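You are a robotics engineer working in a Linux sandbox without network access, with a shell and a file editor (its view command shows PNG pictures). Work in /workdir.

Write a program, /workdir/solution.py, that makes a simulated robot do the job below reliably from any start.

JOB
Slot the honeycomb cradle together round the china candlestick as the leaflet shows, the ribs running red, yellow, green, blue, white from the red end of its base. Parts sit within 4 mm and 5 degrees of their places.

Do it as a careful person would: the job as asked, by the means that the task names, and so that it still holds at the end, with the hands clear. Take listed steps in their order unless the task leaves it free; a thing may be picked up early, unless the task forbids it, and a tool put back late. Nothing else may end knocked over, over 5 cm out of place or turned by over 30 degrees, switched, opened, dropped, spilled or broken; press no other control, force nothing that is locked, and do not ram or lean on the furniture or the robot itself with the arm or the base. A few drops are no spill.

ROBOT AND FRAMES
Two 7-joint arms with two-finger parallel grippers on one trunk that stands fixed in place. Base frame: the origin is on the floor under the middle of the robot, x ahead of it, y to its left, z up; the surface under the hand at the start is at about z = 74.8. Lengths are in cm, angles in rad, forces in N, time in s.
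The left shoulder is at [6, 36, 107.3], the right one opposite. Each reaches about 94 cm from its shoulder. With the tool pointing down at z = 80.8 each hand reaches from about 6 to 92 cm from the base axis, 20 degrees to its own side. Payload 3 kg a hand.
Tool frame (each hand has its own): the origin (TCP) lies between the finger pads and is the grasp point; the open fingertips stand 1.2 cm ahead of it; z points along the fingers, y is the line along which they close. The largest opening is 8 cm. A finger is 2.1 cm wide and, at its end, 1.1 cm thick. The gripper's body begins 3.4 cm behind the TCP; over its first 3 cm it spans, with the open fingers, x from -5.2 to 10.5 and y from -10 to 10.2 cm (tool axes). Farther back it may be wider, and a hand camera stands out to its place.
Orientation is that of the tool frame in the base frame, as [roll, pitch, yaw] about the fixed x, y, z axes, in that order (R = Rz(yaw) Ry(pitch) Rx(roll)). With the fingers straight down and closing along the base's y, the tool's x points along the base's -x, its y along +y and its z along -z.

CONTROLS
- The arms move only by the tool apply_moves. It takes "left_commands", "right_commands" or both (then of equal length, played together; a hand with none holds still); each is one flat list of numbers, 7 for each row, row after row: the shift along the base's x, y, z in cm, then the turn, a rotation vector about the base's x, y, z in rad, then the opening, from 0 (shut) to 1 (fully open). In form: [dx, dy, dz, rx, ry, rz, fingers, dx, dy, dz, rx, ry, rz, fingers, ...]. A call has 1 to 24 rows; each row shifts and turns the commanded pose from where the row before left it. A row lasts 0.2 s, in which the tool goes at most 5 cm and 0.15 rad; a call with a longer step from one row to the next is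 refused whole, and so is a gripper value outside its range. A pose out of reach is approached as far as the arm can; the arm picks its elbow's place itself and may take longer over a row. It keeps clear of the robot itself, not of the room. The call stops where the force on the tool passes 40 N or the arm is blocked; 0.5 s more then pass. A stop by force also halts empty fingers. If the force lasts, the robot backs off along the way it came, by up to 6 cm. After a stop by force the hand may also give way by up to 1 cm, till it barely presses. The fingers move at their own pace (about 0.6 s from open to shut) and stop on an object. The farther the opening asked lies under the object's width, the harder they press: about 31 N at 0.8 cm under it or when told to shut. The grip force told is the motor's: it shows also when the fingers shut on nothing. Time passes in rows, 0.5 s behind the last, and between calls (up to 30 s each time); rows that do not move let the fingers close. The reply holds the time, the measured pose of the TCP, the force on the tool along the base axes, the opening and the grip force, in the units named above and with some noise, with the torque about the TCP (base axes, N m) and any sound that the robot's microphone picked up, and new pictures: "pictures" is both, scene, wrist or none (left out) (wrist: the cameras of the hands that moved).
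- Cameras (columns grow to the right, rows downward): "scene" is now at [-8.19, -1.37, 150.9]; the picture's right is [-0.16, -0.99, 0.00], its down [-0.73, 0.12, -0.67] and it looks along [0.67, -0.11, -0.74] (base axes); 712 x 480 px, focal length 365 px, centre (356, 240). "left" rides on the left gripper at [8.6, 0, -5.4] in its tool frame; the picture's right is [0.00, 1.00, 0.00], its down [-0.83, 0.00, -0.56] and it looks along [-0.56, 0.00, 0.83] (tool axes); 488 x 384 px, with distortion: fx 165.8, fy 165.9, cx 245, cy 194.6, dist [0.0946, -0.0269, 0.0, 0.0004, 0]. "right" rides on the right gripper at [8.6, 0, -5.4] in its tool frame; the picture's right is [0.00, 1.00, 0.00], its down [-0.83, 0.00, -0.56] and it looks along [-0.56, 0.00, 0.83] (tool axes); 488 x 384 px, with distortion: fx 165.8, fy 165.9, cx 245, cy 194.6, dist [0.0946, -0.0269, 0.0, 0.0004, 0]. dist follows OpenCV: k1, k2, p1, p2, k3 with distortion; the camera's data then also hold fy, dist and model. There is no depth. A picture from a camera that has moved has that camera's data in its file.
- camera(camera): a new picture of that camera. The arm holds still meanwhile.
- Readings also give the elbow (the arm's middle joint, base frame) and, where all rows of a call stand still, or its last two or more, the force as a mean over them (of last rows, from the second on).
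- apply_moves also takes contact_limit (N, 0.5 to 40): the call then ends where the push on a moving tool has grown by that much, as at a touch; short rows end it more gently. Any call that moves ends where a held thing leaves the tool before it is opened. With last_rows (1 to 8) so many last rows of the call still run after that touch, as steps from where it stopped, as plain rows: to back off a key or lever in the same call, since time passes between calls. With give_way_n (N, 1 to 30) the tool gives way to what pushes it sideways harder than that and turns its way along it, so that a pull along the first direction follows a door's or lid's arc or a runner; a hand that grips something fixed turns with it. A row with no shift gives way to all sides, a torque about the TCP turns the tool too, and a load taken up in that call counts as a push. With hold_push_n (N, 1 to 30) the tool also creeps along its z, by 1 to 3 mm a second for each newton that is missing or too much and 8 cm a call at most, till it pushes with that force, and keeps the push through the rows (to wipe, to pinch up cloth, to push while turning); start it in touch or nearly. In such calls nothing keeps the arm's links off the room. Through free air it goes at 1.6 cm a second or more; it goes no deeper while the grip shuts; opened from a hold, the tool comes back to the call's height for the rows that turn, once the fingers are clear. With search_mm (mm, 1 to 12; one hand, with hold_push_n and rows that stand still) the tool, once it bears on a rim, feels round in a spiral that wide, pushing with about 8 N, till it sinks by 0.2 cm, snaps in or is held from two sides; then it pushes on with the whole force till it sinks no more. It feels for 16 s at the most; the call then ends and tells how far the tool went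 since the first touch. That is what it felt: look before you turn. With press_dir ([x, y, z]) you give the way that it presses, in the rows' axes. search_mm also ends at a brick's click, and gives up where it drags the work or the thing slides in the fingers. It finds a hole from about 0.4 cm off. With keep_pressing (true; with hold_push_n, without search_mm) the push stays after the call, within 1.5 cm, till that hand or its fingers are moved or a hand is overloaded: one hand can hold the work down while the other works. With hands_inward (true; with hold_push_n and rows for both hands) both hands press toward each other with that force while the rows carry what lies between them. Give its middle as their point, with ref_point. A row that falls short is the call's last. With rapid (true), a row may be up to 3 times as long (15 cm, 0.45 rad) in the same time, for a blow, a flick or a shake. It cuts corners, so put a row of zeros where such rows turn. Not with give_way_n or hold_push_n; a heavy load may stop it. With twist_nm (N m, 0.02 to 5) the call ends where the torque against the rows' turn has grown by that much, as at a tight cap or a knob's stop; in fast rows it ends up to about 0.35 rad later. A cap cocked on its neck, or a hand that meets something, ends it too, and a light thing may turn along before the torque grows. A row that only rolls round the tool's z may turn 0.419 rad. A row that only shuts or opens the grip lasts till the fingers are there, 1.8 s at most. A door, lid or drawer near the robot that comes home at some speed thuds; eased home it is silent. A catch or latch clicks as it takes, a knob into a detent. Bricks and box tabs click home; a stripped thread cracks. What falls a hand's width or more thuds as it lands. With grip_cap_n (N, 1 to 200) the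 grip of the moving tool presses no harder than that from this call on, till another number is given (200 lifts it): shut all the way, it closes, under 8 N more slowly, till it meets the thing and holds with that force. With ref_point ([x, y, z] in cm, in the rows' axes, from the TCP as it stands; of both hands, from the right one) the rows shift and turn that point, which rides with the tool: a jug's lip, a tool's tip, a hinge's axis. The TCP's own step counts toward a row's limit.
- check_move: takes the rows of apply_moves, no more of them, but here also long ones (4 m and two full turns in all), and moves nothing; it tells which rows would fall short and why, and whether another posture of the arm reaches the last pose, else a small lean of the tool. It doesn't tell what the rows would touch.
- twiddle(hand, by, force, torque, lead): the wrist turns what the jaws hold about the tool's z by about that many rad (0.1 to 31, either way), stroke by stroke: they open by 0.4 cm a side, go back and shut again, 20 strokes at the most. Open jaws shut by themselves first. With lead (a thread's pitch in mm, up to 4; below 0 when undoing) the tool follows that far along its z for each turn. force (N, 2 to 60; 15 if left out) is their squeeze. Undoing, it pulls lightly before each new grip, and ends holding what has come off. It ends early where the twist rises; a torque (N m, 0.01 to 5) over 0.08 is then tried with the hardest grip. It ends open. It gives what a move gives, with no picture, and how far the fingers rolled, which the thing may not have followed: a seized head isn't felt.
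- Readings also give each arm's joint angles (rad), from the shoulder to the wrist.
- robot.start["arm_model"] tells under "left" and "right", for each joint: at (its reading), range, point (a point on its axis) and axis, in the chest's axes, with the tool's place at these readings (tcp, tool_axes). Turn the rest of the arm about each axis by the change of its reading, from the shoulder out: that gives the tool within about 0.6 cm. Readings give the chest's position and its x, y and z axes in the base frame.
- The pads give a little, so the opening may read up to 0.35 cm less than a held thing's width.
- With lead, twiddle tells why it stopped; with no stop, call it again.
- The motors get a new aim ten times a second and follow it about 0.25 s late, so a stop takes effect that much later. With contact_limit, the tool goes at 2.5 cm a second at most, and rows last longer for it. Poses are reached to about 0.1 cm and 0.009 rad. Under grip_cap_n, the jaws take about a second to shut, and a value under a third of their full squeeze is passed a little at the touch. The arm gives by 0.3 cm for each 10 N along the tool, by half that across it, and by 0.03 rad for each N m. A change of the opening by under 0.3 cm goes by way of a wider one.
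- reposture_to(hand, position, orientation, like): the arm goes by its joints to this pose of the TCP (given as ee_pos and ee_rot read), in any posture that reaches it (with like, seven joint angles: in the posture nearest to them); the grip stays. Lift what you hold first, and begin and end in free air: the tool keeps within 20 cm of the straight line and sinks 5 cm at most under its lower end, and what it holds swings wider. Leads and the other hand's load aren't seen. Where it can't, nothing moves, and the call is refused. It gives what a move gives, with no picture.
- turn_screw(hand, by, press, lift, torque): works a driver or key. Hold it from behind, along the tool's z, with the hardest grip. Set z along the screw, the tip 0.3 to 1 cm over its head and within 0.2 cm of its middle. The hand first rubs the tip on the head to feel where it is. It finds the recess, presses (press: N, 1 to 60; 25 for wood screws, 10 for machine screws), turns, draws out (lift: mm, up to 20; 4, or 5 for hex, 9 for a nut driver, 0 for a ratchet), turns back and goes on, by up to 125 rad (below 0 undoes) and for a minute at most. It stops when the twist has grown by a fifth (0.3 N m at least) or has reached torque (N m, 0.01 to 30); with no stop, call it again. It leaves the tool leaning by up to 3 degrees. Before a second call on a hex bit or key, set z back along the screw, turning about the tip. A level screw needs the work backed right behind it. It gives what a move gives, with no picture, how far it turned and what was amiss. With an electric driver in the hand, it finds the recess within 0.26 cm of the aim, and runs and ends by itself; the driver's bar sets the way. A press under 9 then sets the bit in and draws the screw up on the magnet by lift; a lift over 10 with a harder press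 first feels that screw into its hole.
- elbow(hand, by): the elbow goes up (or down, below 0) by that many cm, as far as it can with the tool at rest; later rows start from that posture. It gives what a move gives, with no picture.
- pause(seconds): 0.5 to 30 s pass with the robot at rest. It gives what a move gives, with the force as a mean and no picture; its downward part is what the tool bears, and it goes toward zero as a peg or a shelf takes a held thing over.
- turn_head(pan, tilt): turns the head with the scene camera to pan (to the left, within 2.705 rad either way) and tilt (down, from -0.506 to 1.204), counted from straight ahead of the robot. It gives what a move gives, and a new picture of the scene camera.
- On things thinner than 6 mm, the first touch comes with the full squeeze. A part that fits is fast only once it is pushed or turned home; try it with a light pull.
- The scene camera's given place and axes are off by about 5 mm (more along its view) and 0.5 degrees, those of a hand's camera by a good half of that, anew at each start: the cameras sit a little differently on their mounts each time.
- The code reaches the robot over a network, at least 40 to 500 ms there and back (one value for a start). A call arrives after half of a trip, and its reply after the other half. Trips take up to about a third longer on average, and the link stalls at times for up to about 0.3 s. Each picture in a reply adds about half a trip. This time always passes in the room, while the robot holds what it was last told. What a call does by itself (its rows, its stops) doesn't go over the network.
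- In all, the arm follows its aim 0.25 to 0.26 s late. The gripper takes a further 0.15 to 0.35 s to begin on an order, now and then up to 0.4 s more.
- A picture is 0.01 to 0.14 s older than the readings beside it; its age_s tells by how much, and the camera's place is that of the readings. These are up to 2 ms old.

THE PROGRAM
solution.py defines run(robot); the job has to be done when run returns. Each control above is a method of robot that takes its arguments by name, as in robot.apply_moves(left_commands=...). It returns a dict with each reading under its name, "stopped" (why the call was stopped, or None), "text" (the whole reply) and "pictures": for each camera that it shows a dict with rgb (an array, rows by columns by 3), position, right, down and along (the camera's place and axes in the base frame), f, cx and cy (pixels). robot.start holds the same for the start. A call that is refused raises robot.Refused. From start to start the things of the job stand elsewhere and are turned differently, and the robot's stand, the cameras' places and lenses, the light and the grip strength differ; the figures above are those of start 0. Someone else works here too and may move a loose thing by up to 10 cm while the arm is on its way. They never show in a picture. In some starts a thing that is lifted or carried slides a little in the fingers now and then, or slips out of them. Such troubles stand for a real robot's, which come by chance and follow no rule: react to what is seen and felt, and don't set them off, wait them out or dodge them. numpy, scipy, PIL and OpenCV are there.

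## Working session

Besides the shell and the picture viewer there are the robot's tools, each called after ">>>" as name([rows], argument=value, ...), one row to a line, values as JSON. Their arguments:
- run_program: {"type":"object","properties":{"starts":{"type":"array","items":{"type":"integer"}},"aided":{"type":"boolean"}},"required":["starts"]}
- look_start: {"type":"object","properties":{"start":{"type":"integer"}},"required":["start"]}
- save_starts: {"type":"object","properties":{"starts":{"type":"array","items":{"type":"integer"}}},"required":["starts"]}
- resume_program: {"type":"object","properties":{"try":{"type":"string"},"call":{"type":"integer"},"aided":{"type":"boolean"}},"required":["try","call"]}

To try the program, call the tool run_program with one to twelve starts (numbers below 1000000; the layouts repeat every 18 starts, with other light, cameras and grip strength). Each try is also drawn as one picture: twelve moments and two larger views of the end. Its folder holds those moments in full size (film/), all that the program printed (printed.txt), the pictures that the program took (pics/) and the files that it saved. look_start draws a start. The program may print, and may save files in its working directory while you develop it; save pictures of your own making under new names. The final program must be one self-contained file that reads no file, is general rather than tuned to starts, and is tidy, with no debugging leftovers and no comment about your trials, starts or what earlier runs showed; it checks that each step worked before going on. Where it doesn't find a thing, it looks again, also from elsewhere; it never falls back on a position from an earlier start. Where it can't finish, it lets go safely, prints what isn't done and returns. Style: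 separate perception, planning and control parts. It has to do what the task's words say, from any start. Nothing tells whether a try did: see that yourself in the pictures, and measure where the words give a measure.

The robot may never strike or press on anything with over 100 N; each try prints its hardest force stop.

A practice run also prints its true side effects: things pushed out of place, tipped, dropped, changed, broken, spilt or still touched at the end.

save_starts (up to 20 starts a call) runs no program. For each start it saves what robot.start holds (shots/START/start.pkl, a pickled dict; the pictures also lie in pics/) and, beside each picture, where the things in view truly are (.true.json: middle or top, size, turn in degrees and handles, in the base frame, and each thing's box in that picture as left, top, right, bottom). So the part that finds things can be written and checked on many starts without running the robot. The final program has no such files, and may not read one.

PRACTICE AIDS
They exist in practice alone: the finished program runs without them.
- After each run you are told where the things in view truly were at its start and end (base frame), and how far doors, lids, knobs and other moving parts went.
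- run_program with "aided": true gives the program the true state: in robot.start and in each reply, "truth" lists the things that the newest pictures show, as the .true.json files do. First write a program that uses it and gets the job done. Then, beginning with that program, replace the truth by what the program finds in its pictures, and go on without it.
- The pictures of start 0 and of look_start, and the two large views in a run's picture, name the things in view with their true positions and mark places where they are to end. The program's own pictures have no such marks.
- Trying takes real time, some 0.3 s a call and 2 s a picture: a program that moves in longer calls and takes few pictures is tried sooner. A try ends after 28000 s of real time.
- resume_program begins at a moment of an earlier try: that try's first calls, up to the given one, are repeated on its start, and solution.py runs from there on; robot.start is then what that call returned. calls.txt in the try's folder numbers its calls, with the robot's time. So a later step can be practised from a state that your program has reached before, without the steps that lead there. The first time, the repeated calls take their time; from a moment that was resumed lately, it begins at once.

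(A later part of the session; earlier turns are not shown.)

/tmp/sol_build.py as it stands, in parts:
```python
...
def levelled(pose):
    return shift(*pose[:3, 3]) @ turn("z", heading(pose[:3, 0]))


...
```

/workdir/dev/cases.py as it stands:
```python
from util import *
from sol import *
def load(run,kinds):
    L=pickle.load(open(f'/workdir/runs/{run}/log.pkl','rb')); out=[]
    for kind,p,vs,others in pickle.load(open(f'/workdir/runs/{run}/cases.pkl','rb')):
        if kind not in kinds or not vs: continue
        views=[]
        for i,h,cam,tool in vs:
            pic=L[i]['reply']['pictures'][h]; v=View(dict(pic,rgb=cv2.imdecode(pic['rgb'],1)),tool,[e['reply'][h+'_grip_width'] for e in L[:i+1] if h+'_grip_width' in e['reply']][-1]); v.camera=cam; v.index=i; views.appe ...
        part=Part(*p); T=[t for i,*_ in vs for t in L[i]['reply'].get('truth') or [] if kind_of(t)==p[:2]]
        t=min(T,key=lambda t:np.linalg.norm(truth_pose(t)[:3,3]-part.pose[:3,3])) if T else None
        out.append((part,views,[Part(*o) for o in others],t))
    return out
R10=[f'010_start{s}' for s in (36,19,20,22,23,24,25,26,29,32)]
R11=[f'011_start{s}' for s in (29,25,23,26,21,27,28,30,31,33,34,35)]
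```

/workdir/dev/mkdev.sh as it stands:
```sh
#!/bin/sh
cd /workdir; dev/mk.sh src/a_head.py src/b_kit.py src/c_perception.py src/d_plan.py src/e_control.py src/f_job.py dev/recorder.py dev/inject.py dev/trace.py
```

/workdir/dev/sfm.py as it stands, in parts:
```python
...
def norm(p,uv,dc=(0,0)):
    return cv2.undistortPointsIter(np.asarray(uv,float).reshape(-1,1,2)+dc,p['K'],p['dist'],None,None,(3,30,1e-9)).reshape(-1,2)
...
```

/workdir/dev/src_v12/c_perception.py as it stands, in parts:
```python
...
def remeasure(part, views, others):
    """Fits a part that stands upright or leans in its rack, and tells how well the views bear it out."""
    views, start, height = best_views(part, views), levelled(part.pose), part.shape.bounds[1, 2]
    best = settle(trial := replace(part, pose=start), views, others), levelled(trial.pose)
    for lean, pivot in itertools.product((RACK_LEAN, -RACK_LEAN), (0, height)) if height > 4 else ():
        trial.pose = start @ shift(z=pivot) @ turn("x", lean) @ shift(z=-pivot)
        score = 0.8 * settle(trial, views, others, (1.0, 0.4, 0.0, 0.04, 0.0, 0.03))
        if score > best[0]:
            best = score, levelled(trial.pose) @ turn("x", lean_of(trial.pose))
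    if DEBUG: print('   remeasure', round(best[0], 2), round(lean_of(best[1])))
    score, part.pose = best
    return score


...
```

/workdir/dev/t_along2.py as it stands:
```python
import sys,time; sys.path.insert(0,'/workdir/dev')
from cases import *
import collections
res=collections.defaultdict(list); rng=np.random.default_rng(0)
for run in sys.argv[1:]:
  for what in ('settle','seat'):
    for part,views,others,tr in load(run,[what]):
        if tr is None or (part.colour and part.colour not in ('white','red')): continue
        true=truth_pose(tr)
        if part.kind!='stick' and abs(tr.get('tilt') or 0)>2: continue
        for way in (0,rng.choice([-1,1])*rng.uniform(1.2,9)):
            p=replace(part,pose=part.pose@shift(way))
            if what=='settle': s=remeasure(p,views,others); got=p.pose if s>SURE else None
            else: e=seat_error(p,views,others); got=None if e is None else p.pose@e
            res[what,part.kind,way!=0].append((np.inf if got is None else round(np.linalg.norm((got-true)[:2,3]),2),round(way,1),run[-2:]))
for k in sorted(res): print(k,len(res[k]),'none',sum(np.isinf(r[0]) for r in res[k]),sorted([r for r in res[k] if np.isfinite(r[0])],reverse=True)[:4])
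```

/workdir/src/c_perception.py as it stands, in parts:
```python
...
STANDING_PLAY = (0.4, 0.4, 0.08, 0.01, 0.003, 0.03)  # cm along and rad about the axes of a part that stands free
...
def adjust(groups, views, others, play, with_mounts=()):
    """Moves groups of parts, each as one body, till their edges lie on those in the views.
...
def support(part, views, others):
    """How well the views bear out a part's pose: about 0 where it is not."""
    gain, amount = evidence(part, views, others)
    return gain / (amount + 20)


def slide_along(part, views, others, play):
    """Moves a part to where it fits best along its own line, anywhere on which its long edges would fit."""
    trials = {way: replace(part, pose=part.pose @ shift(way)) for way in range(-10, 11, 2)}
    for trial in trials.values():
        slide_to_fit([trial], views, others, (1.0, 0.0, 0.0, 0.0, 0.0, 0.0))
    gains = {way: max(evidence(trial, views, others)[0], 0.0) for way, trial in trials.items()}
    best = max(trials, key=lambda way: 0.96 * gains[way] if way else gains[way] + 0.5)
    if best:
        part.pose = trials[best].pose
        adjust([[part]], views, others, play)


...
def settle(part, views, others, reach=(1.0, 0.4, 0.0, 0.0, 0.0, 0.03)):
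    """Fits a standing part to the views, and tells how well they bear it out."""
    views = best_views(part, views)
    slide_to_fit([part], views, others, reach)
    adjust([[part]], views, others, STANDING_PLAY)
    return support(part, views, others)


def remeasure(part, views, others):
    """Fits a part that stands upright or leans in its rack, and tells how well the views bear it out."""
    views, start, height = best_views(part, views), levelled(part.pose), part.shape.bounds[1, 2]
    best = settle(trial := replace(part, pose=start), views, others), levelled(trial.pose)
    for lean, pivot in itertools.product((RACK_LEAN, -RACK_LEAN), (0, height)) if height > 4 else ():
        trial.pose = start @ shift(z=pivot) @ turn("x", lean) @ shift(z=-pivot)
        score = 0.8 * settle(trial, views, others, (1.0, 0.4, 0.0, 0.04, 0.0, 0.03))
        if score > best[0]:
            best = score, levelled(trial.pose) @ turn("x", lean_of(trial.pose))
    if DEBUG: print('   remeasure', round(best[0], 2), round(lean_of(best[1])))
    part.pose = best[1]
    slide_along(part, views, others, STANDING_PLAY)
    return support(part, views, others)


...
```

```bash
cd /workdir; python3 - <<'EOF'
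p='/workdir/src/c_perception.py'; s=open(p).read()
s=s.replace('''    best = max(trials, key=lambda way: 0.96 * gains[way] if way else gains[way] + 0.5)
    if best:
        part.pose = trials[best].pose
        adjust([[part]], views, others, play)
''','''    part.pose = trials[max(trials, key=lambda way: 0.96 * gains[way] if way else gains[way] + 0.5)].pose
    adjust([[part]], views, others, play)
''')
old=s[s.index('    best = settle(trial := replace'):s.index('    for lean, pivot in')]
s=s.replace(old,'''    trial = replace(part, pose=start)
    settle(trial, views, others)
    slide_along(trial, views, others, STANDING_PLAY)
    best = support(trial, views, others), levelled(trial.pose)
''')
s=s.replace('''    part.pose = best[1]
    slide_along(part, views, others, STANDING_PLAY)
    return support(part, views, others)
''','''    score, part.pose = best
    return score
''')
open(p,'w').write(s)
EOF
L=$(ls runs/*/log.pkl | sed 's/runs.//;s/.log.pkl//' | grep -E "^01[13]"); time (python3 dev/t_along2.py $(echo $L | cut -d' ' -f1-9) > /tmp/a.txt 2>&1 & python3 dev/t_along2.py $(echo $L | cut -d' ' -f11-18) > /tmp/b.txt 2>&1; wait); cat /tmp/a.txt /tmp/b.txt
```

```text
('seat', 'lower', False) 16 none 0 [(0.28, 0, '31'), (0.28, 0, '23'), (0.22, 0, '26'), (0.22, 0, '21')]
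('seat', 'lower', True) 16 none 6 [(0.31, -7.7, '23'), (0.28, -5.6, '31'), (0.26, -9.0, '26'), (0.2, 8.3, '31')]
('seat', 'rail', False) 16 none 0 [(0.27, 0, '26'), (0.21, 0, '30'), (0.19, 0, '31'), (0.14, 0, '34')]
('seat', 'rail', True) 16 none 0 [(0.5, -1.2, '31'), (0.29, 7.2, '31'), (0.22, 2.4, '23'), (0.18, -7.9, '30')]
('seat', 'stick', False) 14 none 0 [(0.37, 0, '31'), (0.24, 0, '26'), (0.18, 0, '30'), (0.15, 0, '34')]
('seat', 'stick', True) 14 none 10 [(0.75, 2.7, '31'), (0.55, 3.4, '28'), (0.3, 8.5, '27'), (0.08, 8.3, '34')]
('seat', 'upper', False) 16 none 0 [(0.11, 0, '27'), (0.08, 0, '34'), (0.08, 0, '28'), (0.08, 0, '23')]
('seat', 'upper', True) 16 none 0 [(0.22, 9.0, '21'), (0.12, 6.9, '27'), (0.12, -4.2, '21'), (0.11, 4.1, '28')]
('seat', 'wall', False) 16 none 0 [(0.13, 0, '27'), (0.12, 0, '21'), (0.11, 0, '30'), (0.1, 0, '26')]
('seat', 'wall', True) 16 none 0 [(0.65, 3.0, '27'), (0.55, -1.7, '34'), (0.12, 7.9, '21'), (0.11, 8.4, '27')]
('settle', 'lower', False) 16 none 0 [(0.09, 0, '23'), (0.09, 0, '21'), (0.08, 0, '31'), (0.08, 0, '23')]
('settle', 'lower', True) 16 none 1 [(0.14, -8.3, '21'), (0.09, -7.5, '31'), (0.08, 6.9, '21'), (0.08, 3.6, '23')]
('settle', 'rail', False) 17 none 0 [(0.17, 0, '31'), (0.14, 0, '27'), (0.14, 0, '27'), (0.13, 0, '34')]
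('settle', 'rail', True) 17 none 0 [(0.3, 2.3, '31'), (0.18, 3.1, '31'), (0.15, 3.8, '23'), (0.15, -8.1, '27')]
('settle', 'stick', False) 8 none 0 [(0.11, 0, '23'), (0.06, 0, '21'), (0.05, 0, '27'), (0.04, 0, '34')]
('settle', 'stick', True) 8 none 3 [(0.63, 4.4, '30'), (0.51, 4.6, '28'), (0.22, 6.4, '31'), (0.22, 5.4, '21')]
('settle', 'upper', False) 16 none 0 [(0.09, 0, '26'), (0.08, 0, '27'), (0.08, 0, '23'), (0.08, 0, '23')]
('settle', 'upper', True) 16 none 0 [(0.09, 5.7, '23'), (0.08, 1.2, '21'), (0.08, -4.0, '26'), (0.08, -8.5, '23')]
('settle', 'wall', False) 16 none 0 [(0.11, 0, '26'), (0.1, 0, '34'), (0.09, 0, '25'), (0.08, 0, '26')]
('settle', 'wall', True) 16 none 0 [(4.55, 1.5, '21'), (0.11, 5.8, '34'), (0.1, 1.6, '26'), (0.09, 3.0, '25')]
('seat', 'lower', False) 16 none 0 [(0.23, 0, '44'), (0.22, 0, '37'), (0.2, 0, '39'), (0.19, 0, '40')]
('seat', 'lower', True) 16 none 5 [(5.84, 6.1, '38'), (0.21, -7.7, '38'), (0.18, 8.3, '44'), (0.18, 2.7, '43')]
('seat', 'rail', False) 16 none 0 [(0.23, 0, '40'), (0.22, 0, '42'), (0.2, 0, '38'), (0.18, 0, '37')]
('seat', 'rail', True) 16 none 0 [(0.33, 3.9, '42'), (0.3, -4.7, '38'), (0.16, 3.0, '38'), (0.15, 5.5, '41')]
('seat', 'stick', False) 14 none 0 [(0.26, 0, '38'), (0.24, 0, '37'), (0.21, 0, '40'), (0.18, 0, '44')]
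('seat', 'stick', True) 14 none 11 [(0.68, 2.2, '44'), (0.59, 1.9, '43'), (0.26, -1.4, '37')]
('seat', 'upper', False) 16 none 0 [(0.11, 0, '43'), (0.09, 0, '42'), (0.07, 0, '42'), (0.07, 0, '41')]
('seat', 'upper', True) 16 none 0 [(0.28, 8.9, '43'), (0.11, -8.0, '44'), (0.1, 7.1, '39'), (0.07, -1.7, '38')]
('seat', 'wall', False) 16 none 0 [(0.15, 0, '42'), (0.11, 0, '41'), (0.08, 0, '39'), (0.07, 0, '44')]
('seat', 'wall', True) 16 none 0 [(0.49, 3.0, '40'), (0.48, -3.0, '38'), (0.15, 7.9, '42'), (0.12, 7.9, '37')]
('settle', 'lower', False) 16 none 0 [(0.07, 0, '38'), (0.06, 0, '40'), (0.06, 0, '38'), (0.05, 0, '44')]
('settle', 'lower', True) 16 none 3 [(0.07, 7.7, '42'), (0.07, 5.3, '38'), (0.06, 8.7, '40'), (0.06, 2.3, '38')]
('settle', 'rail', False) 18 none 0 [(0.21, 0, '43'), (0.19, 0, '38'), (0.19, 0, '38'), (0.15, 0, '42')]
('settle', 'rail', True) 18 none 0 [(0.37, 2.3, '42'), (0.33, -3.7, '38'), (0.25, 3.8, '38'), (0.24, 2.3, '43')]
('settle', 'stick', False) 8 none 0 [(0.08, 0, '44'), (0.07, 0, '40'), (0.05, 0, '43'), (0.05, 0, '42')]
('settle', 'stick', True) 8 none 5 [(1.1, 8.7, '44'), (0.64, 4.6, '41'), (0.16, 1.3, '40')]
('settle', 'upper', False) 16 none 0 [(0.09, 0, '44'), (0.08, 0, '44'), (0.07, 0, '43'), (0.07, 0, '41')]
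('settle', 'upper', True) 16 none 0 [(0.09, -5.1, '44'), (0.09, -7.0, '44'), (0.08, 7.6, '37'), (0.08, 7.0, '43')]
('settle', 'wall', False) 16 none 0 [(0.14, 0, '40'), (0.13, 0, '37'), (0.11, 0, '40'), (0.09, 0, '43')]
('settle', 'wall', True) 16 none 0 [(4.57, -6.7, '40'), (0.14, 2.1, '40'), (0.11, 3.3, '37'), (0.09, 2.6, '43')]
real	7m27.969s
user	14m47.274s
sys	0m1.257s
```

```bash
cd /workdir; python3 - <<'EOF'
p='/workdir/src/c_perception.py'; s=open(p).read()
s=s.replace('''    part.pose = trials[max(trials, key=lambda way: 0.96 * gains[way] if way else gains[way] + 0.5)].pose
    adjust([[part]], views, others, play)
''','''    best = trials[max(trials, key=lambda way: 0.96 * gains[way] if way else gains[way] + 0.5)]
    if np.linalg.norm(best.top - part.top) > 0.6:
        part.pose = best.pose
        adjust([[part]], views, others, play)
''')
open(p,'w').write(s)
EOF
dev/mkdev.sh
```

```text
(no output)
```

>>> run_program(starts=[48,49,54,60,61,62,63,64,65,66,67,68], aided=true)

```text
start 48: the program ran to its end; ended at 977 s after 551 calls; force stops 0; side effects: none; picture: runs/015_start48/film.png
truly, at the start (base frame, cm): slotted side wall middle [85.5, 16.5, 79.4], turned -90.0 degrees; slotted top rail middle [79.3, 16.5, 76.6], turned -90.0 degrees; slotted side wall middle [88.6, 16.5, 79.4], turned -90.0 degrees; slotted top rail middle [82.4, 16.5, 76.6], turned -90.0 degrees; red-taped lower rib middle [66.5, 15.7, 77.3], turned 0.0 degrees; yellow-taped lower rib middle [66.5, 25.6, 77.3], turned 0.0 degrees; green-taped lower rib middle [66.5, 12.4, 77.3], turned 0.0 degrees; blue-taped lower rib middle [66.5, 22.3, 77.3], turned 0.0 degrees; white-taped lower rib middle [66.5, 19.0, 77.3], turned 0.0 degrees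; red-taped upper rib middle [66.5, -34.7, 77.4], turned 0.0 degrees; yellow-taped upper rib middle [66.5, -44.6, 77.4], turned 0.0 degrees; green-taped upper rib middle [66.5, -38.0, 77.4], turned 0.0 degrees; blue-taped upper rib middle [66.5, -31.4, 77.4], turned 0.0 degrees; white-taped upper rib middle [66.5, -41.3, 77.4], turned 0.0 degrees; china candlestick middle [81.5, -36.7, 78.3], turned -9.0 degrees; cradle base middle [68.3, -9.5, 76.3], turned -90.0 degrees
truly, at the end (base frame, cm): slotted side wall middle [63.4, -9.5, 80.9], turned -90.0 degrees; slotted top rail middle [65.5, -9.5, 86.1], turned -90.0 degrees; slotted side wall middle [73.4, -9.5, 80.9], turned -90.0 degrees; slotted top rail middle [71.1, -9.6, 86.1], turned -90.0 degrees; red-taped lower rib middle [68.4, -0.5, 78.8], turned 0.0 degrees; yellow-taped lower rib middle [68.4, -5.0, 78.8], turned 0.0 degrees; green-taped lower rib middle [68.4, -9.5, 78.8], turned 0.0 degrees; blue-taped lower rib middle [68.4, -14.0, 78.8], turned 0.0 degrees; white-taped lower rib middle [68.4, -18.5, 78.8], turned 0.0 degrees; red-taped upper rib middle [68.3, -0.5, 83.9], turned 0.0 degrees; yellow-taped upper rib middle [68.3, -5.0, 83.9], turned 0.0 degrees; green-taped upper rib middle [68.3, -9.5, 83.9], turned 0.0 degrees; blue-taped upper rib middle [68.3, -14.0, 83.9], turned 0.0 degrees; white-taped upper rib middle [68.4, -18.5, 83.9], turned 0.0 degrees; china candlestick middle [68.4, -9.6, 81.2], turned -178.0 degrees
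[('correct', 'candlestick')] ['The cradle stands round the candlestick.\n'] 551 calls 253 s cpu

start 49: the program ran to its end; ended at 1062 s after 556 calls; force stops 0; side effects: none; picture: runs/015_start49/film.png
truly, at the start (base frame, cm): slotted side wall middle [75.6, 16.5, 79.4], turned -90.0 degrees; slotted top rail middle [69.4, 16.5, 76.6], turned -90.0 degrees; slotted side wall middle [78.7, 16.5, 79.4], turned -90.0 degrees; slotted top rail middle [72.5, 16.5, 76.6], turned -90.0 degrees; red-taped lower rib middle [56.5, 15.7, 77.3], turned 0.0 degrees; yellow-taped lower rib middle [56.5, 25.6, 77.3], turned 0.0 degrees; green-taped lower rib middle [56.5, 12.4, 77.3], turned 0.0 degrees; blue-taped lower rib middle [56.5, 22.3, 77.3], turned 0.0 degrees; white-taped lower rib middle [56.5, 19.0, 77.3], turned 0.0 degrees; red-taped upper rib middle [56.5, -34.7, 77.4], turned 0.0 degrees; yellow-taped upper rib middle [56.5, -44.6, 77.4], turned 0.0 degrees; green-taped upper rib middle [56.5, -38.0, 77.4], turned 0.0 degrees; blue-taped upper rib middle [56.5, -31.4, 77.4], turned 0.0 degrees; white-taped upper rib middle [56.5, -41.3, 77.4], turned 0.0 degrees; china candlestick middle [71.5, -36.7, 78.3], turned -9.0 degrees; cradle base middle [58.3, -9.5, 76.3], turned -90.0 degrees
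truly, at the end (base frame, cm): slotted side wall middle [53.4, -9.5, 80.9], turned -90.0 degrees; slotted top rail middle [55.7, -9.4, 86.1], turned -90.0 degrees; slotted side wall middle [63.4, -9.4, 80.9], turned -90.0 degrees; slotted top rail middle [61.3, -9.5, 86.1], turned -90.0 degrees; red-taped lower rib middle [58.4, -0.4, 78.8], turned 0.0 degrees; yellow-taped lower rib middle [58.4, -4.9, 78.8], turned 0.0 degrees; green-taped lower rib middle [58.4, -9.4, 78.8], turned -180.0 degrees; blue-taped lower rib middle [58.4, -14.0, 78.8], turned -180.0 degrees; white-taped lower rib middle [58.4, -18.4, 78.8], turned -180.0 degrees; red-taped upper rib middle [58.4, -0.4, 83.9], turned 0.0 degrees; yellow-taped upper rib middle [58.4, -4.9, 83.9], turned 0.0 degrees; green-taped upper rib middle [58.4, -9.5, 83.9], turned 0.0 degrees; blue-taped upper rib middle [58.4, -14.0, 83.9], turned 0.0 degrees; white-taped upper rib middle [58.5, -18.4, 83.9], turned 0.0 degrees; china candlestick middle [58.4, -9.6, 81.2], turned -179.0 degrees
[('correct', 'candlestick')] ['The cradle stands round the candlestick.\n'] 556 calls 269 s cpu

start 54: the program ran to its end; ended at 971 s after 565 calls; force stops 0; side effects: none; picture: runs/015_start54/film.png
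truly, at the start (base frame, cm): slotted side wall middle [75.5, 16.5, 79.4], turned -90.0 degrees; slotted top rail middle [89.9, 11.2, 75.8], turned 107.0 degrees; slotted side wall middle [78.6, 16.5, 79.4], turned -90.0 degrees; slotted top rail middle [72.4, 16.5, 76.6], turned -90.0 degrees; red-taped lower rib middle [56.5, 15.7, 77.3], turned 0.0 degrees; yellow-taped lower rib middle [56.5, 25.6, 77.3], turned 0.0 degrees; green-taped lower rib middle [56.5, 12.4, 77.3], turned 0.0 degrees; blue-taped lower rib middle [56.5, 22.3, 77.3], turned 0.0 degrees; white-taped lower rib middle [56.5, 19.0, 77.3], turned 0.0 degrees; red-taped upper rib middle [56.5, -34.7, 77.4], turned 0.0 degrees; yellow-taped upper rib middle [56.5, -44.6, 77.4], turned 0.0 degrees; green-taped upper rib middle [56.5, -38.0, 77.4], turned 0.0 degrees; blue-taped upper rib middle [56.5, -31.4, 77.4], turned 0.0 degrees; white-taped upper rib middle [56.5, -41.3, 77.4], turned 0.0 degrees; china candlestick middle [71.5, -36.7, 78.3], turned -9.0 degrees; cradle base middle [58.3, -9.5, 76.3], turned -90.0 degrees
truly, at the end (base frame, cm): slotted side wall middle [53.4, -9.6, 80.9], turned -90.0 degrees; slotted top rail middle [61.1, -9.6, 86.1], turned 90.0 degrees; slotted side wall middle [63.4, -9.6, 80.9], turned -90.0 degrees; slotted top rail middle [55.5, -9.6, 86.1], turned -90.0 degrees; red-taped lower rib middle [58.3, -0.6, 78.8], turned 0.0 degrees; yellow-taped lower rib middle [58.4, -5.1, 78.8], turned 0.0 degrees; green-taped lower rib middle [58.4, -9.6, 78.8], turned 180.0 degrees; blue-taped lower rib middle [58.4, -14.1, 78.8], turned 180.0 degrees; white-taped lower rib middle [58.4, -18.6, 78.8], turned 180.0 degrees; red-taped upper rib middle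 [58.3, -0.6, 83.9], turned 0.0 degrees; yellow-taped upper rib middle [58.3, -5.1, 83.9], turned 0.0 degrees; green-taped upper rib middle [58.3, -9.6, 83.9], turned 0.0 degrees; blue-taped upper rib middle [58.3, -14.1, 83.9], turned 0.0 degrees; white-taped upper rib middle [58.3, -18.6, 83.9], turned 0.0 degrees; china candlestick middle [58.4, -9.8, 81.2], turned -2.0 degrees
[('correct', 'candlestick')] ['The cradle stands round the candlestick.\n'] 565 calls 271 s cpu

start 60: the program ran to its end; ended at 1073 s after 621 calls; force stops 0; side effects: none; picture: runs/015_start60/film.png
truly, at the start (base frame, cm): slotted side wall middle [80.5, 26.5, 79.4], turned -90.0 degrees; slotted top rail middle [74.3, 26.5, 76.6], turned -90.0 degrees; slotted side wall middle [83.6, 26.5, 79.4], turned -90.0 degrees; slotted top rail middle [78.8, -0.1, 75.8], turned -91.0 degrees; red-taped lower rib middle [61.5, 25.7, 77.3], turned 0.0 degrees; yellow-taped lower rib middle [61.5, 35.6, 77.3], turned 0.0 degrees; green-taped lower rib middle [61.5, 22.4, 77.3], turned 0.0 degrees; blue-taped lower rib middle [61.5, 32.3, 77.3], turned 0.0 degrees; white-taped lower rib middle [61.5, 29.0, 77.3], turned 0.0 degrees; red-taped upper rib middle [61.5, -24.7, 77.4], turned 0.0 degrees; yellow-taped upper rib middle [61.5, -34.6, 77.4], turned 0.0 degrees; green-taped upper rib middle [61.5, -28.0, 77.4], turned 0.0 degrees; blue-taped upper rib middle [61.5, -21.4, 77.4], turned 0.0 degrees; white-taped upper rib middle [61.5, -31.3, 77.4], turned 0.0 degrees; china candlestick middle [76.5, -26.7, 78.3], turned -9.0 degrees; cradle base middle [63.3, 0.5, 76.3], turned -90.0 degrees
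truly, at the end (base frame, cm): slotted side wall middle [58.4, 0.5, 80.9], turned -90.0 degrees; slotted top rail middle [66.3, 0.6, 86.1], turned -90.0 degrees; slotted side wall middle [68.4, 0.6, 80.9], turned -90.0 degrees; slotted top rail middle [60.6, 0.5, 86.1], turned 90.0 degrees; red-taped lower rib middle [63.4, 9.6, 78.8], turned 0.0 degrees; yellow-taped lower rib middle [63.4, 5.1, 78.8], turned 0.0 degrees; green-taped lower rib middle [63.4, 0.6, 78.8], turned 0.0 degrees; blue-taped lower rib middle [63.4, -3.9, 78.8], turned -180.0 degrees; white-taped lower rib middle [63.4, -8.4, 78.8], turned -180.0 degrees; red-taped upper rib middle [63.4, 9.6, 83.9], turned 0.0 degrees; yellow-taped upper rib middle [63.4, 5.1, 83.9], turned 0.0 degrees; green-taped upper rib middle [63.4, 0.6, 83.9], turned 0.0 degrees; blue-taped upper rib middle [63.5, -3.9, 83.9], turned 0.0 degrees; white-taped upper rib middle [63.4, -8.4, 83.9], turned 0.0 degrees; china candlestick middle [63.4, 0.4, 81.2], turned -170.0 degrees
[('correct', 'candlestick'), ('pick_up', 'red upper rib'), ('pick_up', 'red upper rib')] ['The cradle stands round the candlestick.\n'] 621 calls 307 s cpu

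start 61: the program ran to its end; ended at 884 s after 561 calls; force stops 0; side effects: none; picture: runs/015_start61/film.png
truly, at the start (base frame, cm): slotted side wall middle [85.5, 16.5, 79.4], turned -90.0 degrees; slotted top rail middle [79.3, 16.5, 76.6], turned -90.0 degrees; slotted side wall middle [88.6, 16.5, 79.4], turned -90.0 degrees; slotted top rail middle [82.4, 16.5, 76.6], turned -90.0 degrees; red-taped lower rib middle [66.5, 15.7, 77.3], turned 0.0 degrees; yellow-taped lower rib middle [66.5, 25.6, 77.3], turned 0.0 degrees; green-taped lower rib middle [66.5, 12.4, 77.3], turned 0.0 degrees; blue-taped lower rib middle [66.5, 22.3, 77.3], turned 0.0 degrees; white-taped lower rib middle [66.5, 19.0, 77.3], turned 0.0 degrees; red-taped upper rib middle [66.5, -34.7, 77.4], turned 0.0 degrees; yellow-taped upper rib middle [66.5, -44.6, 77.4], turned 0.0 degrees; green-taped upper rib middle [66.5, -38.0, 77.4], turned 0.0 degrees; blue-taped upper rib middle [66.5, -31.4, 77.4], turned 0.0 degrees; white-taped upper rib middle [66.5, -41.3, 77.4], turned 0.0 degrees; china candlestick middle [81.5, -36.7, 78.3], turned -9.0 degrees; cradle base middle [68.3, -9.5, 76.3], turned -90.0 degrees
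truly, at the end (base frame, cm): slotted side wall middle [63.4, -9.5, 80.9], turned -90.0 degrees; slotted top rail middle [65.7, -9.5, 86.1], turned -90.0 degrees; slotted side wall middle [73.4, -9.5, 80.9], turned -90.0 degrees; slotted top rail middle [71.2, -9.5, 86.1], turned -90.0 degrees; red-taped lower rib middle [68.4, -0.5, 78.8], turned 0.0 degrees; yellow-taped lower rib middle [68.4, -5.0, 78.8], turned 0.0 degrees; green-taped lower rib middle [68.4, -9.5, 78.8], turned 0.0 degrees; blue-taped lower rib middle [68.4, -14.0, 78.8], turned 0.0 degrees; white-taped lower rib middle [68.3, -18.5, 78.8], turned 0.0 degrees; red-taped upper rib middle [68.5, -0.5, 83.9], turned 0.0 degrees; yellow-taped upper rib middle [68.4, -5.0, 83.9], turned 0.0 degrees; green-taped upper rib middle [68.4, -9.5, 83.9], turned 0.0 degrees; blue-taped upper rib middle [68.4, -14.0, 83.9], turned 0.0 degrees; white-taped upper rib middle [68.4, -18.5, 83.9], turned 0.0 degrees; china candlestick middle [68.4, -9.7, 81.2], turned -179.0 degrees
[('pick_up', 'side wall'), ('confirm', 'side wall')] ['The cradle stands round the candlestick.\n'] 561 calls 249 s cpu

start 62: the program ran to its end; ended at 966 s after 563 calls; force stops 0; side effects: none; picture: runs/015_start62/film.png
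truly, at the start (base frame, cm): slotted side wall middle [75.5, 16.5, 79.4], turned -90.0 degrees; slotted top rail middle [77.7, -15.3, 75.8], turned 84.0 degrees; slotted side wall middle [78.6, 16.5, 79.4], turned -90.0 degrees; slotted top rail middle [72.4, 16.5, 76.6], turned -90.0 degrees; red-taped lower rib middle [56.5, 15.7, 77.3], turned 0.0 degrees; yellow-taped lower rib middle [56.5, 25.6, 77.3], turned 0.0 degrees; green-taped lower rib middle [56.5, 12.4, 77.3], turned 0.0 degrees; blue-taped lower rib middle [56.5, 22.3, 77.3], turned 0.0 degrees; white-taped lower rib middle [56.5, 19.0, 77.3], turned 0.0 degrees; red-taped upper rib middle [56.5, -34.7, 77.4], turned 0.0 degrees; yellow-taped upper rib middle [56.5, -44.6, 77.4], turned 0.0 degrees; green-taped upper rib middle [56.5, -38.0, 77.4], turned 0.0 degrees; blue-taped upper rib middle [56.5, -31.4, 77.4], turned 0.0 degrees; white-taped upper rib middle [56.5, -41.3, 77.4], turned 0.0 degrees; china candlestick middle [71.5, -36.7, 78.3], turned -9.0 degrees; cradle base middle [58.3, -9.5, 76.3], turned -90.0 degrees
truly, at the end (base frame, cm): slotted side wall middle [53.4, -9.4, 80.9], turned -90.0 degrees; slotted top rail middle [61.2, -9.4, 86.1], turned 90.0 degrees; slotted side wall middle [63.4, -9.4, 80.9], turned -90.0 degrees; slotted top rail middle [55.6, -9.4, 86.1], turned -90.0 degrees; red-taped lower rib middle [58.4, -0.5, 78.8], turned 0.0 degrees; yellow-taped lower rib middle [58.4, -5.0, 78.8], turned 0.0 degrees; green-taped lower rib middle [58.3, -9.5, 78.8], turned 180.0 degrees; blue-taped lower rib middle [58.4, -14.0, 78.8], turned 180.0 degrees; white-taped lower rib middle [58.4, -18.5, 78.8], turned 180.0 degrees; red-taped upper rib middle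 [58.4, -0.4, 83.9], turned 0.0 degrees; yellow-taped upper rib middle [58.4, -4.9, 83.9], turned 0.0 degrees; green-taped upper rib middle [58.4, -9.4, 83.9], turned 0.0 degrees; blue-taped upper rib middle [58.4, -13.9, 83.9], turned 0.0 degrees; white-taped upper rib middle [58.4, -18.4, 83.9], turned 0.0 degrees; china candlestick middle [58.4, -9.6, 81.2], turned -2.0 degrees
[('correct', 'candlestick')] ['The cradle stands round the candlestick.\n'] 563 calls 267 s cpu

start 63: the program ran to its end; ended at 1096 s after 556 calls; force stops 0; side effects: none; picture: runs/015_start63/film.png
truly, at the start (base frame, cm): slotted side wall middle [85.5, 16.5, 79.4], turned -90.0 degrees; slotted top rail middle [79.3, 16.5, 76.6], turned -90.0 degrees; slotted side wall middle [88.6, 16.5, 79.4], turned -90.0 degrees; slotted top rail middle [82.4, 16.5, 76.6], turned -90.0 degrees; red-taped lower rib middle [66.5, 15.7, 77.3], turned 0.0 degrees; yellow-taped lower rib middle [66.5, 25.6, 77.3], turned 0.0 degrees; green-taped lower rib middle [66.5, 12.4, 77.3], turned 0.0 degrees; blue-taped lower rib middle [66.5, 22.3, 77.3], turned 0.0 degrees; white-taped lower rib middle [66.5, 19.0, 77.3], turned 0.0 degrees; red-taped upper rib middle [66.5, -34.7, 77.4], turned 0.0 degrees; yellow-taped upper rib middle [66.5, -44.6, 77.4], turned 0.0 degrees; green-taped upper rib middle [66.5, -38.0, 77.4], turned 0.0 degrees; blue-taped upper rib middle [66.5, -31.4, 77.4], turned 0.0 degrees; white-taped upper rib middle [66.5, -41.3, 77.4], turned 0.0 degrees; china candlestick middle [81.5, -36.7, 78.3], turned -9.0 degrees; cradle base middle [68.3, -9.5, 76.3], turned -90.0 degrees
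truly, at the end (base frame, cm): slotted side wall middle [63.4, -9.5, 80.9], turned -90.0 degrees; slotted top rail middle [65.7, -9.5, 86.1], turned -90.0 degrees; slotted side wall middle [73.4, -9.4, 80.9], turned -90.0 degrees; slotted top rail middle [71.3, -9.4, 86.1], turned -90.0 degrees; red-taped lower rib middle [68.4, -0.5, 78.8], turned 0.0 degrees; yellow-taped lower rib middle [68.4, -5.0, 78.8], turned 0.0 degrees; green-taped lower rib middle [68.4, -9.5, 78.8], turned 0.0 degrees; blue-taped lower rib middle [68.4, -14.0, 78.8], turned 0.0 degrees; white-taped lower rib middle [68.4, -18.5, 78.8], turned 0.0 degrees; red-taped upper rib middle [68.5, -0.4, 83.9], turned 0.0 degrees; yellow-taped upper rib middle [68.5, -5.0, 83.9], turned 0.0 degrees; green-taped upper rib middle [68.5, -9.5, 83.9], turned 0.0 degrees; blue-taped upper rib middle [68.4, -14.0, 83.9], turned 0.0 degrees; white-taped upper rib middle [68.4, -18.5, 83.9], turned 0.0 degrees; china candlestick middle [68.4, -9.7, 81.2], turned -3.0 degrees
[('pick_up', 'top rail')] ['The cradle stands round the candlestick.\n'] 556 calls 240 s cpu

start 64: the program ran to its end; ended at 652 s after 429 calls; force stops 0; side effects: none; picture: runs/015_start64/film.png
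truly, at the start (base frame, cm): slotted side wall middle [80.5, 26.5, 79.4], turned -90.0 degrees; slotted top rail middle [74.3, 26.5, 76.6], turned -90.0 degrees; slotted side wall middle [83.6, 26.5, 79.4], turned -90.0 degrees; slotted top rail middle [77.4, 26.5, 76.6], turned -90.0 degrees; red-taped lower rib middle [61.5, 25.7, 77.3], turned 0.0 degrees; yellow-taped lower rib middle [61.5, 35.6, 77.3], turned 0.0 degrees; green-taped lower rib middle [61.5, 22.4, 77.3], turned 0.0 degrees; blue-taped lower rib middle [61.5, 32.3, 77.3], turned 0.0 degrees; white-taped lower rib middle [61.5, 29.0, 77.3], turned 0.0 degrees; red-taped upper rib middle [61.5, -24.7, 77.4], turned 0.0 degrees; yellow-taped upper rib middle [61.5, -34.6, 77.4], turned 0.0 degrees; green-taped upper rib middle [61.5, -28.0, 77.4], turned 0.0 degrees; blue-taped upper rib middle [61.5, -21.4, 77.4], turned 0.0 degrees; white-taped upper rib middle [61.5, -31.3, 77.4], turned 0.0 degrees; china candlestick middle [76.5, -26.7, 78.3], turned -9.0 degrees; cradle base middle [63.3, 0.5, 76.3], turned -90.0 degrees
truly, at the end (base frame, cm): slotted side wall middle [58.8, 0.3, 81.8], turned -92.0 degrees; slotted top rail middle [74.3, 26.5, 76.6], turned -90.0 degrees; slotted side wall middle [68.8, 0.2, 81.8], turned -92.0 degrees; slotted top rail middle [77.4, 26.5, 76.6], turned -90.0 degrees; red-taped lower rib middle [64.1, 9.4, 80.2], turned 180.0 degrees; yellow-taped lower rib middle [63.9, 4.9, 79.9], turned 0.0 degrees; green-taped lower rib middle [63.8, 0.4, 79.6], turned 0.0 degrees; blue-taped lower rib middle [63.6, -4.1, 79.3], turned 180.0 degrees; white-taped lower rib middle [64.0, 0.7, 82.1], turned -91.0 degrees; red-taped upper rib middle [61.5, -24.7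, 77.4], turned 0.0 degrees; yellow-taped upper rib middle [61.5, -34.6, 77.4], turned 0.0 degrees; green-taped upper rib middle [61.5, -28.0, 77.4], turned 0.0 degrees; blue-taped upper rib middle [61.5, -21.4, 77.4], turned 0.0 degrees; white-taped upper rib middle [61.5, -31.3, 77.4], turned 0.0 degrees; china candlestick middle [76.5, -26.7, 78.3], turned -9.0 degrees
[('search', 'white lower rib')] ['Stopped: the white lower rib is not to be seen standing on the bench.  Not in place: white lower rib, candlestick, red upper rib, yellow upper rib, green upper rib, blue upper rib, white upper rib, to'] 429 calls 222 s cpu

start 65: the program ran to its end; ended at 1119 s after 627 calls; force stops 0; side effects: none; picture: runs/015_start65/film.png
truly, at the start (base frame, cm): slotted side wall middle [60.6, 26.5, 79.4], turned -90.0 degrees; slotted top rail middle [54.4, 26.5, 76.6], turned -90.0 degrees; slotted side wall middle [63.7, 26.5, 79.4], turned -90.0 degrees; slotted top rail middle [77.9, 22.5, 75.8], turned 91.0 degrees; red-taped lower rib middle [41.5, 25.7, 77.3], turned 0.0 degrees; yellow-taped lower rib middle [41.5, 35.6, 77.3], turned 0.0 degrees; green-taped lower rib middle [41.5, 22.4, 77.3], turned 0.0 degrees; blue-taped lower rib middle [41.5, 32.3, 77.3], turned 0.0 degrees; white-taped lower rib middle [41.5, 29.0, 77.3], turned 0.0 degrees; red-taped upper rib middle [41.5, -24.7, 77.4], turned 0.0 degrees; yellow-taped upper rib middle [41.5, -34.6, 77.4], turned 0.0 degrees; green-taped upper rib middle [41.5, -28.0, 77.4], turned 0.0 degrees; blue-taped upper rib middle [41.5, -21.4, 77.4], turned 0.0 degrees; white-taped upper rib middle [41.5, -31.3, 77.4], turned 0.0 degrees; china candlestick middle [56.5, -26.7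, 78.3], turned -9.0 degrees; cradle base middle [43.3, 0.5, 76.3], turned -90.0 degrees
truly, at the end (base frame, cm): slotted side wall middle [38.4, 0.5, 80.9], turned -90.0 degrees; slotted top rail middle [40.5, 0.4, 86.1], turned -90.0 degrees; slotted side wall middle [48.4, 0.5, 80.9], turned -90.0 degrees; slotted top rail middle [46.2, 0.5, 86.1], turned 90.0 degrees; red-taped lower rib middle [43.4, 9.5, 78.8], turned 0.0 degrees; yellow-taped lower rib middle [43.4, 5.0, 78.8], turned 0.0 degrees; green-taped lower rib middle [43.4, 0.5, 78.8], turned 0.0 degrees; blue-taped lower rib middle [43.4, -4.0, 78.8], turned 0.0 degrees; white-taped lower rib middle [43.4, -8.5, 78.8], turned 0.0 degrees; red-taped upper rib middle [43.3, 9.5, 83.9], turned 0.0 degrees; yellow-taped upper rib middle [43.3, 5.0, 83.9], turned 0.0 degrees; green-taped upper rib middle [43.4, 0.5, 83.9], turned 0.0 degrees; blue-taped upper rib middle [43.4, -4.0, 83.9], turned 0.0 degrees; white-taped upper rib middle [43.4, -8.5, 83.9], turned 0.0 degrees; china candlestick middle [43.4, 0.3, 81.2], turned -30.0 degrees
[('correct', 'candlestick')] ['The cradle stands round the candlestick.\n'] 627 calls 320 s cpu

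start 66: the program ran to its end; ended at 964 s after 544 calls; force stops 0; side effects: none; picture: runs/015_start66/film.png
truly, at the start (base frame, cm): slotted side wall middle [85.5, 16.5, 79.4], turned -90.0 degrees; slotted top rail middle [79.3, 16.5, 76.6], turned -90.0 degrees; slotted side wall middle [88.6, 16.5, 79.4], turned -90.0 degrees; slotted top rail middle [82.4, 16.5, 76.6], turned -90.0 degrees; red-taped lower rib middle [66.5, 15.7, 77.3], turned 0.0 degrees; yellow-taped lower rib middle [66.5, 25.6, 77.3], turned 0.0 degrees; green-taped lower rib middle [66.5, 12.4, 77.3], turned 0.0 degrees; blue-taped lower rib middle [66.5, 22.3, 77.3], turned 0.0 degrees; white-taped lower rib middle [66.5, 19.0, 77.3], turned 0.0 degrees; red-taped upper rib middle [66.5, -34.7, 77.4], turned 0.0 degrees; yellow-taped upper rib middle [66.5, -44.6, 77.4], turned 0.0 degrees; green-taped upper rib middle [66.5, -38.0, 77.4], turned 0.0 degrees; blue-taped upper rib middle [66.5, -31.4, 77.4], turned 0.0 degrees; white-taped upper rib middle [66.5, -41.3, 77.4], turned 0.0 degrees; china candlestick middle [81.5, -36.7, 78.3], turned -9.0 degrees; cradle base middle [68.3, -9.5, 76.3], turned -90.0 degrees
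truly, at the end (base frame, cm): slotted side wall middle [63.4, -9.4, 80.9], turned -90.0 degrees; slotted top rail middle [65.5, -9.5, 86.1], turned -90.0 degrees; slotted side wall middle [73.4, -9.4, 80.9], turned -90.0 degrees; slotted top rail middle [71.1, -9.4, 86.1], turned -90.0 degrees; red-taped lower rib middle [68.4, -0.4, 78.8], turned 0.0 degrees; yellow-taped lower rib middle [68.4, -4.9, 78.8], turned 0.0 degrees; green-taped lower rib middle [68.4, -9.5, 78.8], turned 0.0 degrees; blue-taped lower rib middle [68.3, -14.0, 78.8], turned 0.0 degrees; white-taped lower rib middle [68.4, -18.5, 78.8], turned 0.0 degrees; red-taped upper rib middle [68.3, -0.4, 83.9], turned 0.0 degrees; yellow-taped upper rib middle [68.3, -4.9, 83.9], turned 0.0 degrees; green-taped upper rib middle [68.3, -9.5, 83.9], turned 0.0 degrees; blue-taped upper rib middle [68.3, -13.9, 83.9], turned 0.0 degrees; white-taped upper rib middle [68.3, -18.5, 83.9], turned 0.0 degrees; china candlestick middle [68.4, -9.7, 81.2], turned -2.0 degrees
[] ['The cradle stands round the candlestick.\n'] 544 calls 245 s cpu

start 67: the program ran to its end; ended at 1004 s after 556 calls; force stops 0; side effects: none; picture: runs/015_start67/film.png
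truly, at the start (base frame, cm): slotted side wall middle [75.5, 16.5, 79.4], turned -90.0 degrees; slotted top rail middle [69.3, 16.5, 76.6], turned -90.0 degrees; slotted side wall middle [78.6, 16.5, 79.4], turned -90.0 degrees; slotted top rail middle [72.4, 16.5, 76.6], turned -90.0 degrees; red-taped lower rib middle [56.5, 15.7, 77.3], turned 0.0 degrees; yellow-taped lower rib middle [56.5, 25.6, 77.3], turned 0.0 degrees; green-taped lower rib middle [56.5, 12.4, 77.3], turned 0.0 degrees; blue-taped lower rib middle [56.5, 22.3, 77.3], turned 0.0 degrees; white-taped lower rib middle [56.5, 19.0, 77.3], turned 0.0 degrees; red-taped upper rib middle [56.5, -34.7, 77.4], turned 0.0 degrees; yellow-taped upper rib middle [56.5, -44.6, 77.4], turned 0.0 degrees; green-taped upper rib middle [56.5, -38.0, 77.4], turned 0.0 degrees; blue-taped upper rib middle [56.5, -31.4, 77.4], turned 0.0 degrees; white-taped upper rib middle [56.5, -41.3, 77.4], turned 0.0 degrees; china candlestick middle [71.5, -36.7, 78.3], turned -9.0 degrees; cradle base middle [58.3, -9.5, 76.3], turned -90.0 degrees
truly, at the end (base frame, cm): slotted side wall middle [53.4, -9.6, 80.9], turned -90.0 degrees; slotted top rail middle [55.6, -9.5, 86.1], turned -90.0 degrees; slotted side wall middle [63.4, -9.5, 80.9], turned -90.0 degrees; slotted top rail middle [61.1, -9.5, 86.1], turned -90.0 degrees; red-taped lower rib middle [58.3, -0.6, 78.8], turned 0.0 degrees; yellow-taped lower rib middle [58.4, -5.1, 78.8], turned 0.0 degrees; green-taped lower rib middle [58.4, -9.6, 78.8], turned -180.0 degrees; blue-taped lower rib middle [58.4, -14.1, 78.8], turned -180.0 degrees; white-taped lower rib middle [58.4, -18.6, 78.8], turned -180.0 degrees; red-taped upper rib middle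 [58.3, -0.5, 83.9], turned 0.0 degrees; yellow-taped upper rib middle [58.3, -5.0, 83.9], turned 0.0 degrees; green-taped upper rib middle [58.3, -9.5, 83.9], turned 0.0 degrees; blue-taped upper rib middle [58.3, -14.0, 83.9], turned 0.0 degrees; white-taped upper rib middle [58.3, -18.5, 83.9], turned 0.0 degrees; china candlestick middle [58.4, -9.8, 81.2], turned -176.0 degrees
[('correct', 'candlestick')] ['The cradle stands round the candlestick.\n'] 556 calls 278 s cpu

start 68: the program ran to its end; ended at 1043 s after 607 calls; force stops 0; side effects: none; picture: runs/015_start68/film.png
truly, at the start (base frame, cm): slotted side wall middle [80.6, 11.5, 79.4], turned -90.0 degrees; slotted top rail middle [74.4, 11.5, 76.6], turned -90.0 degrees; slotted side wall middle [83.7, 11.5, 79.4], turned -90.0 degrees; slotted top rail middle [77.5, 11.5, 76.6], turned -90.0 degrees; red-taped lower rib middle [61.5, 10.7, 77.3], turned 0.0 degrees; yellow-taped lower rib middle [61.5, 20.6, 77.3], turned 0.0 degrees; green-taped lower rib middle [61.5, 7.4, 77.3], turned 0.0 degrees; blue-taped lower rib middle [61.5, 17.3, 77.3], turned 0.0 degrees; white-taped lower rib middle [61.5, 14.0, 77.3], turned 0.0 degrees; red-taped upper rib middle [61.5, -39.7, 77.4], turned 0.0 degrees; yellow-taped upper rib middle [61.5, -49.6, 77.4], turned 0.0 degrees; green-taped upper rib middle [61.5, -43.0, 77.4], turned 0.0 degrees; blue-taped upper rib middle [61.5, -36.4, 77.4], turned 0.0 degrees; white-taped upper rib middle [61.5, -46.3, 77.4], turned 0.0 degrees; china candlestick middle [76.5, -41.7, 78.3], turned -9.0 degrees; cradle base middle [63.3, -14.5, 76.3], turned -90.0 degrees
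truly, at the end (base frame, cm): slotted side wall middle [58.4, -14.4, 80.9], turned -90.0 degrees; slotted top rail middle [60.7, -14.4, 86.1], turned -90.0 degrees; slotted side wall middle [68.4, -14.4, 80.9], turned -90.0 degrees; slotted top rail middle [66.3, -14.4, 86.1], turned -90.0 degrees; red-taped lower rib middle [63.4, -5.4, 78.8], turned 0.0 degrees; yellow-taped lower rib middle [63.4, -9.9, 78.8], turned 0.0 degrees; green-taped lower rib middle [63.4, -14.4, 78.8], turned 0.0 degrees; blue-taped lower rib middle [63.4, -18.9, 78.8], turned 180.0 degrees; white-taped lower rib middle [63.4, -23.4, 78.8], turned 180.0 degrees; red-taped upper rib middle [63.5, -5.4, 83.9], turned 0.0 degrees; yellow-taped upper rib middle [63.5, -9.9, 83.9], turned 0.0 degrees; green-taped upper rib middle [63.5, -14.4, 83.9], turned 0.0 degrees; blue-taped upper rib middle [63.5, -18.9, 83.9], turned 0.0 degrees; white-taped upper rib middle [63.5, -23.4, 83.9], turned 0.0 degrees; china candlestick middle [63.4, -14.6, 81.2], turned -3.0 degrees
[('pick_up', 'side wall'), ('correct', 'candlestick')] ['The cradle stands round the candlestick.\n'] 607 calls 268 s cpu
```

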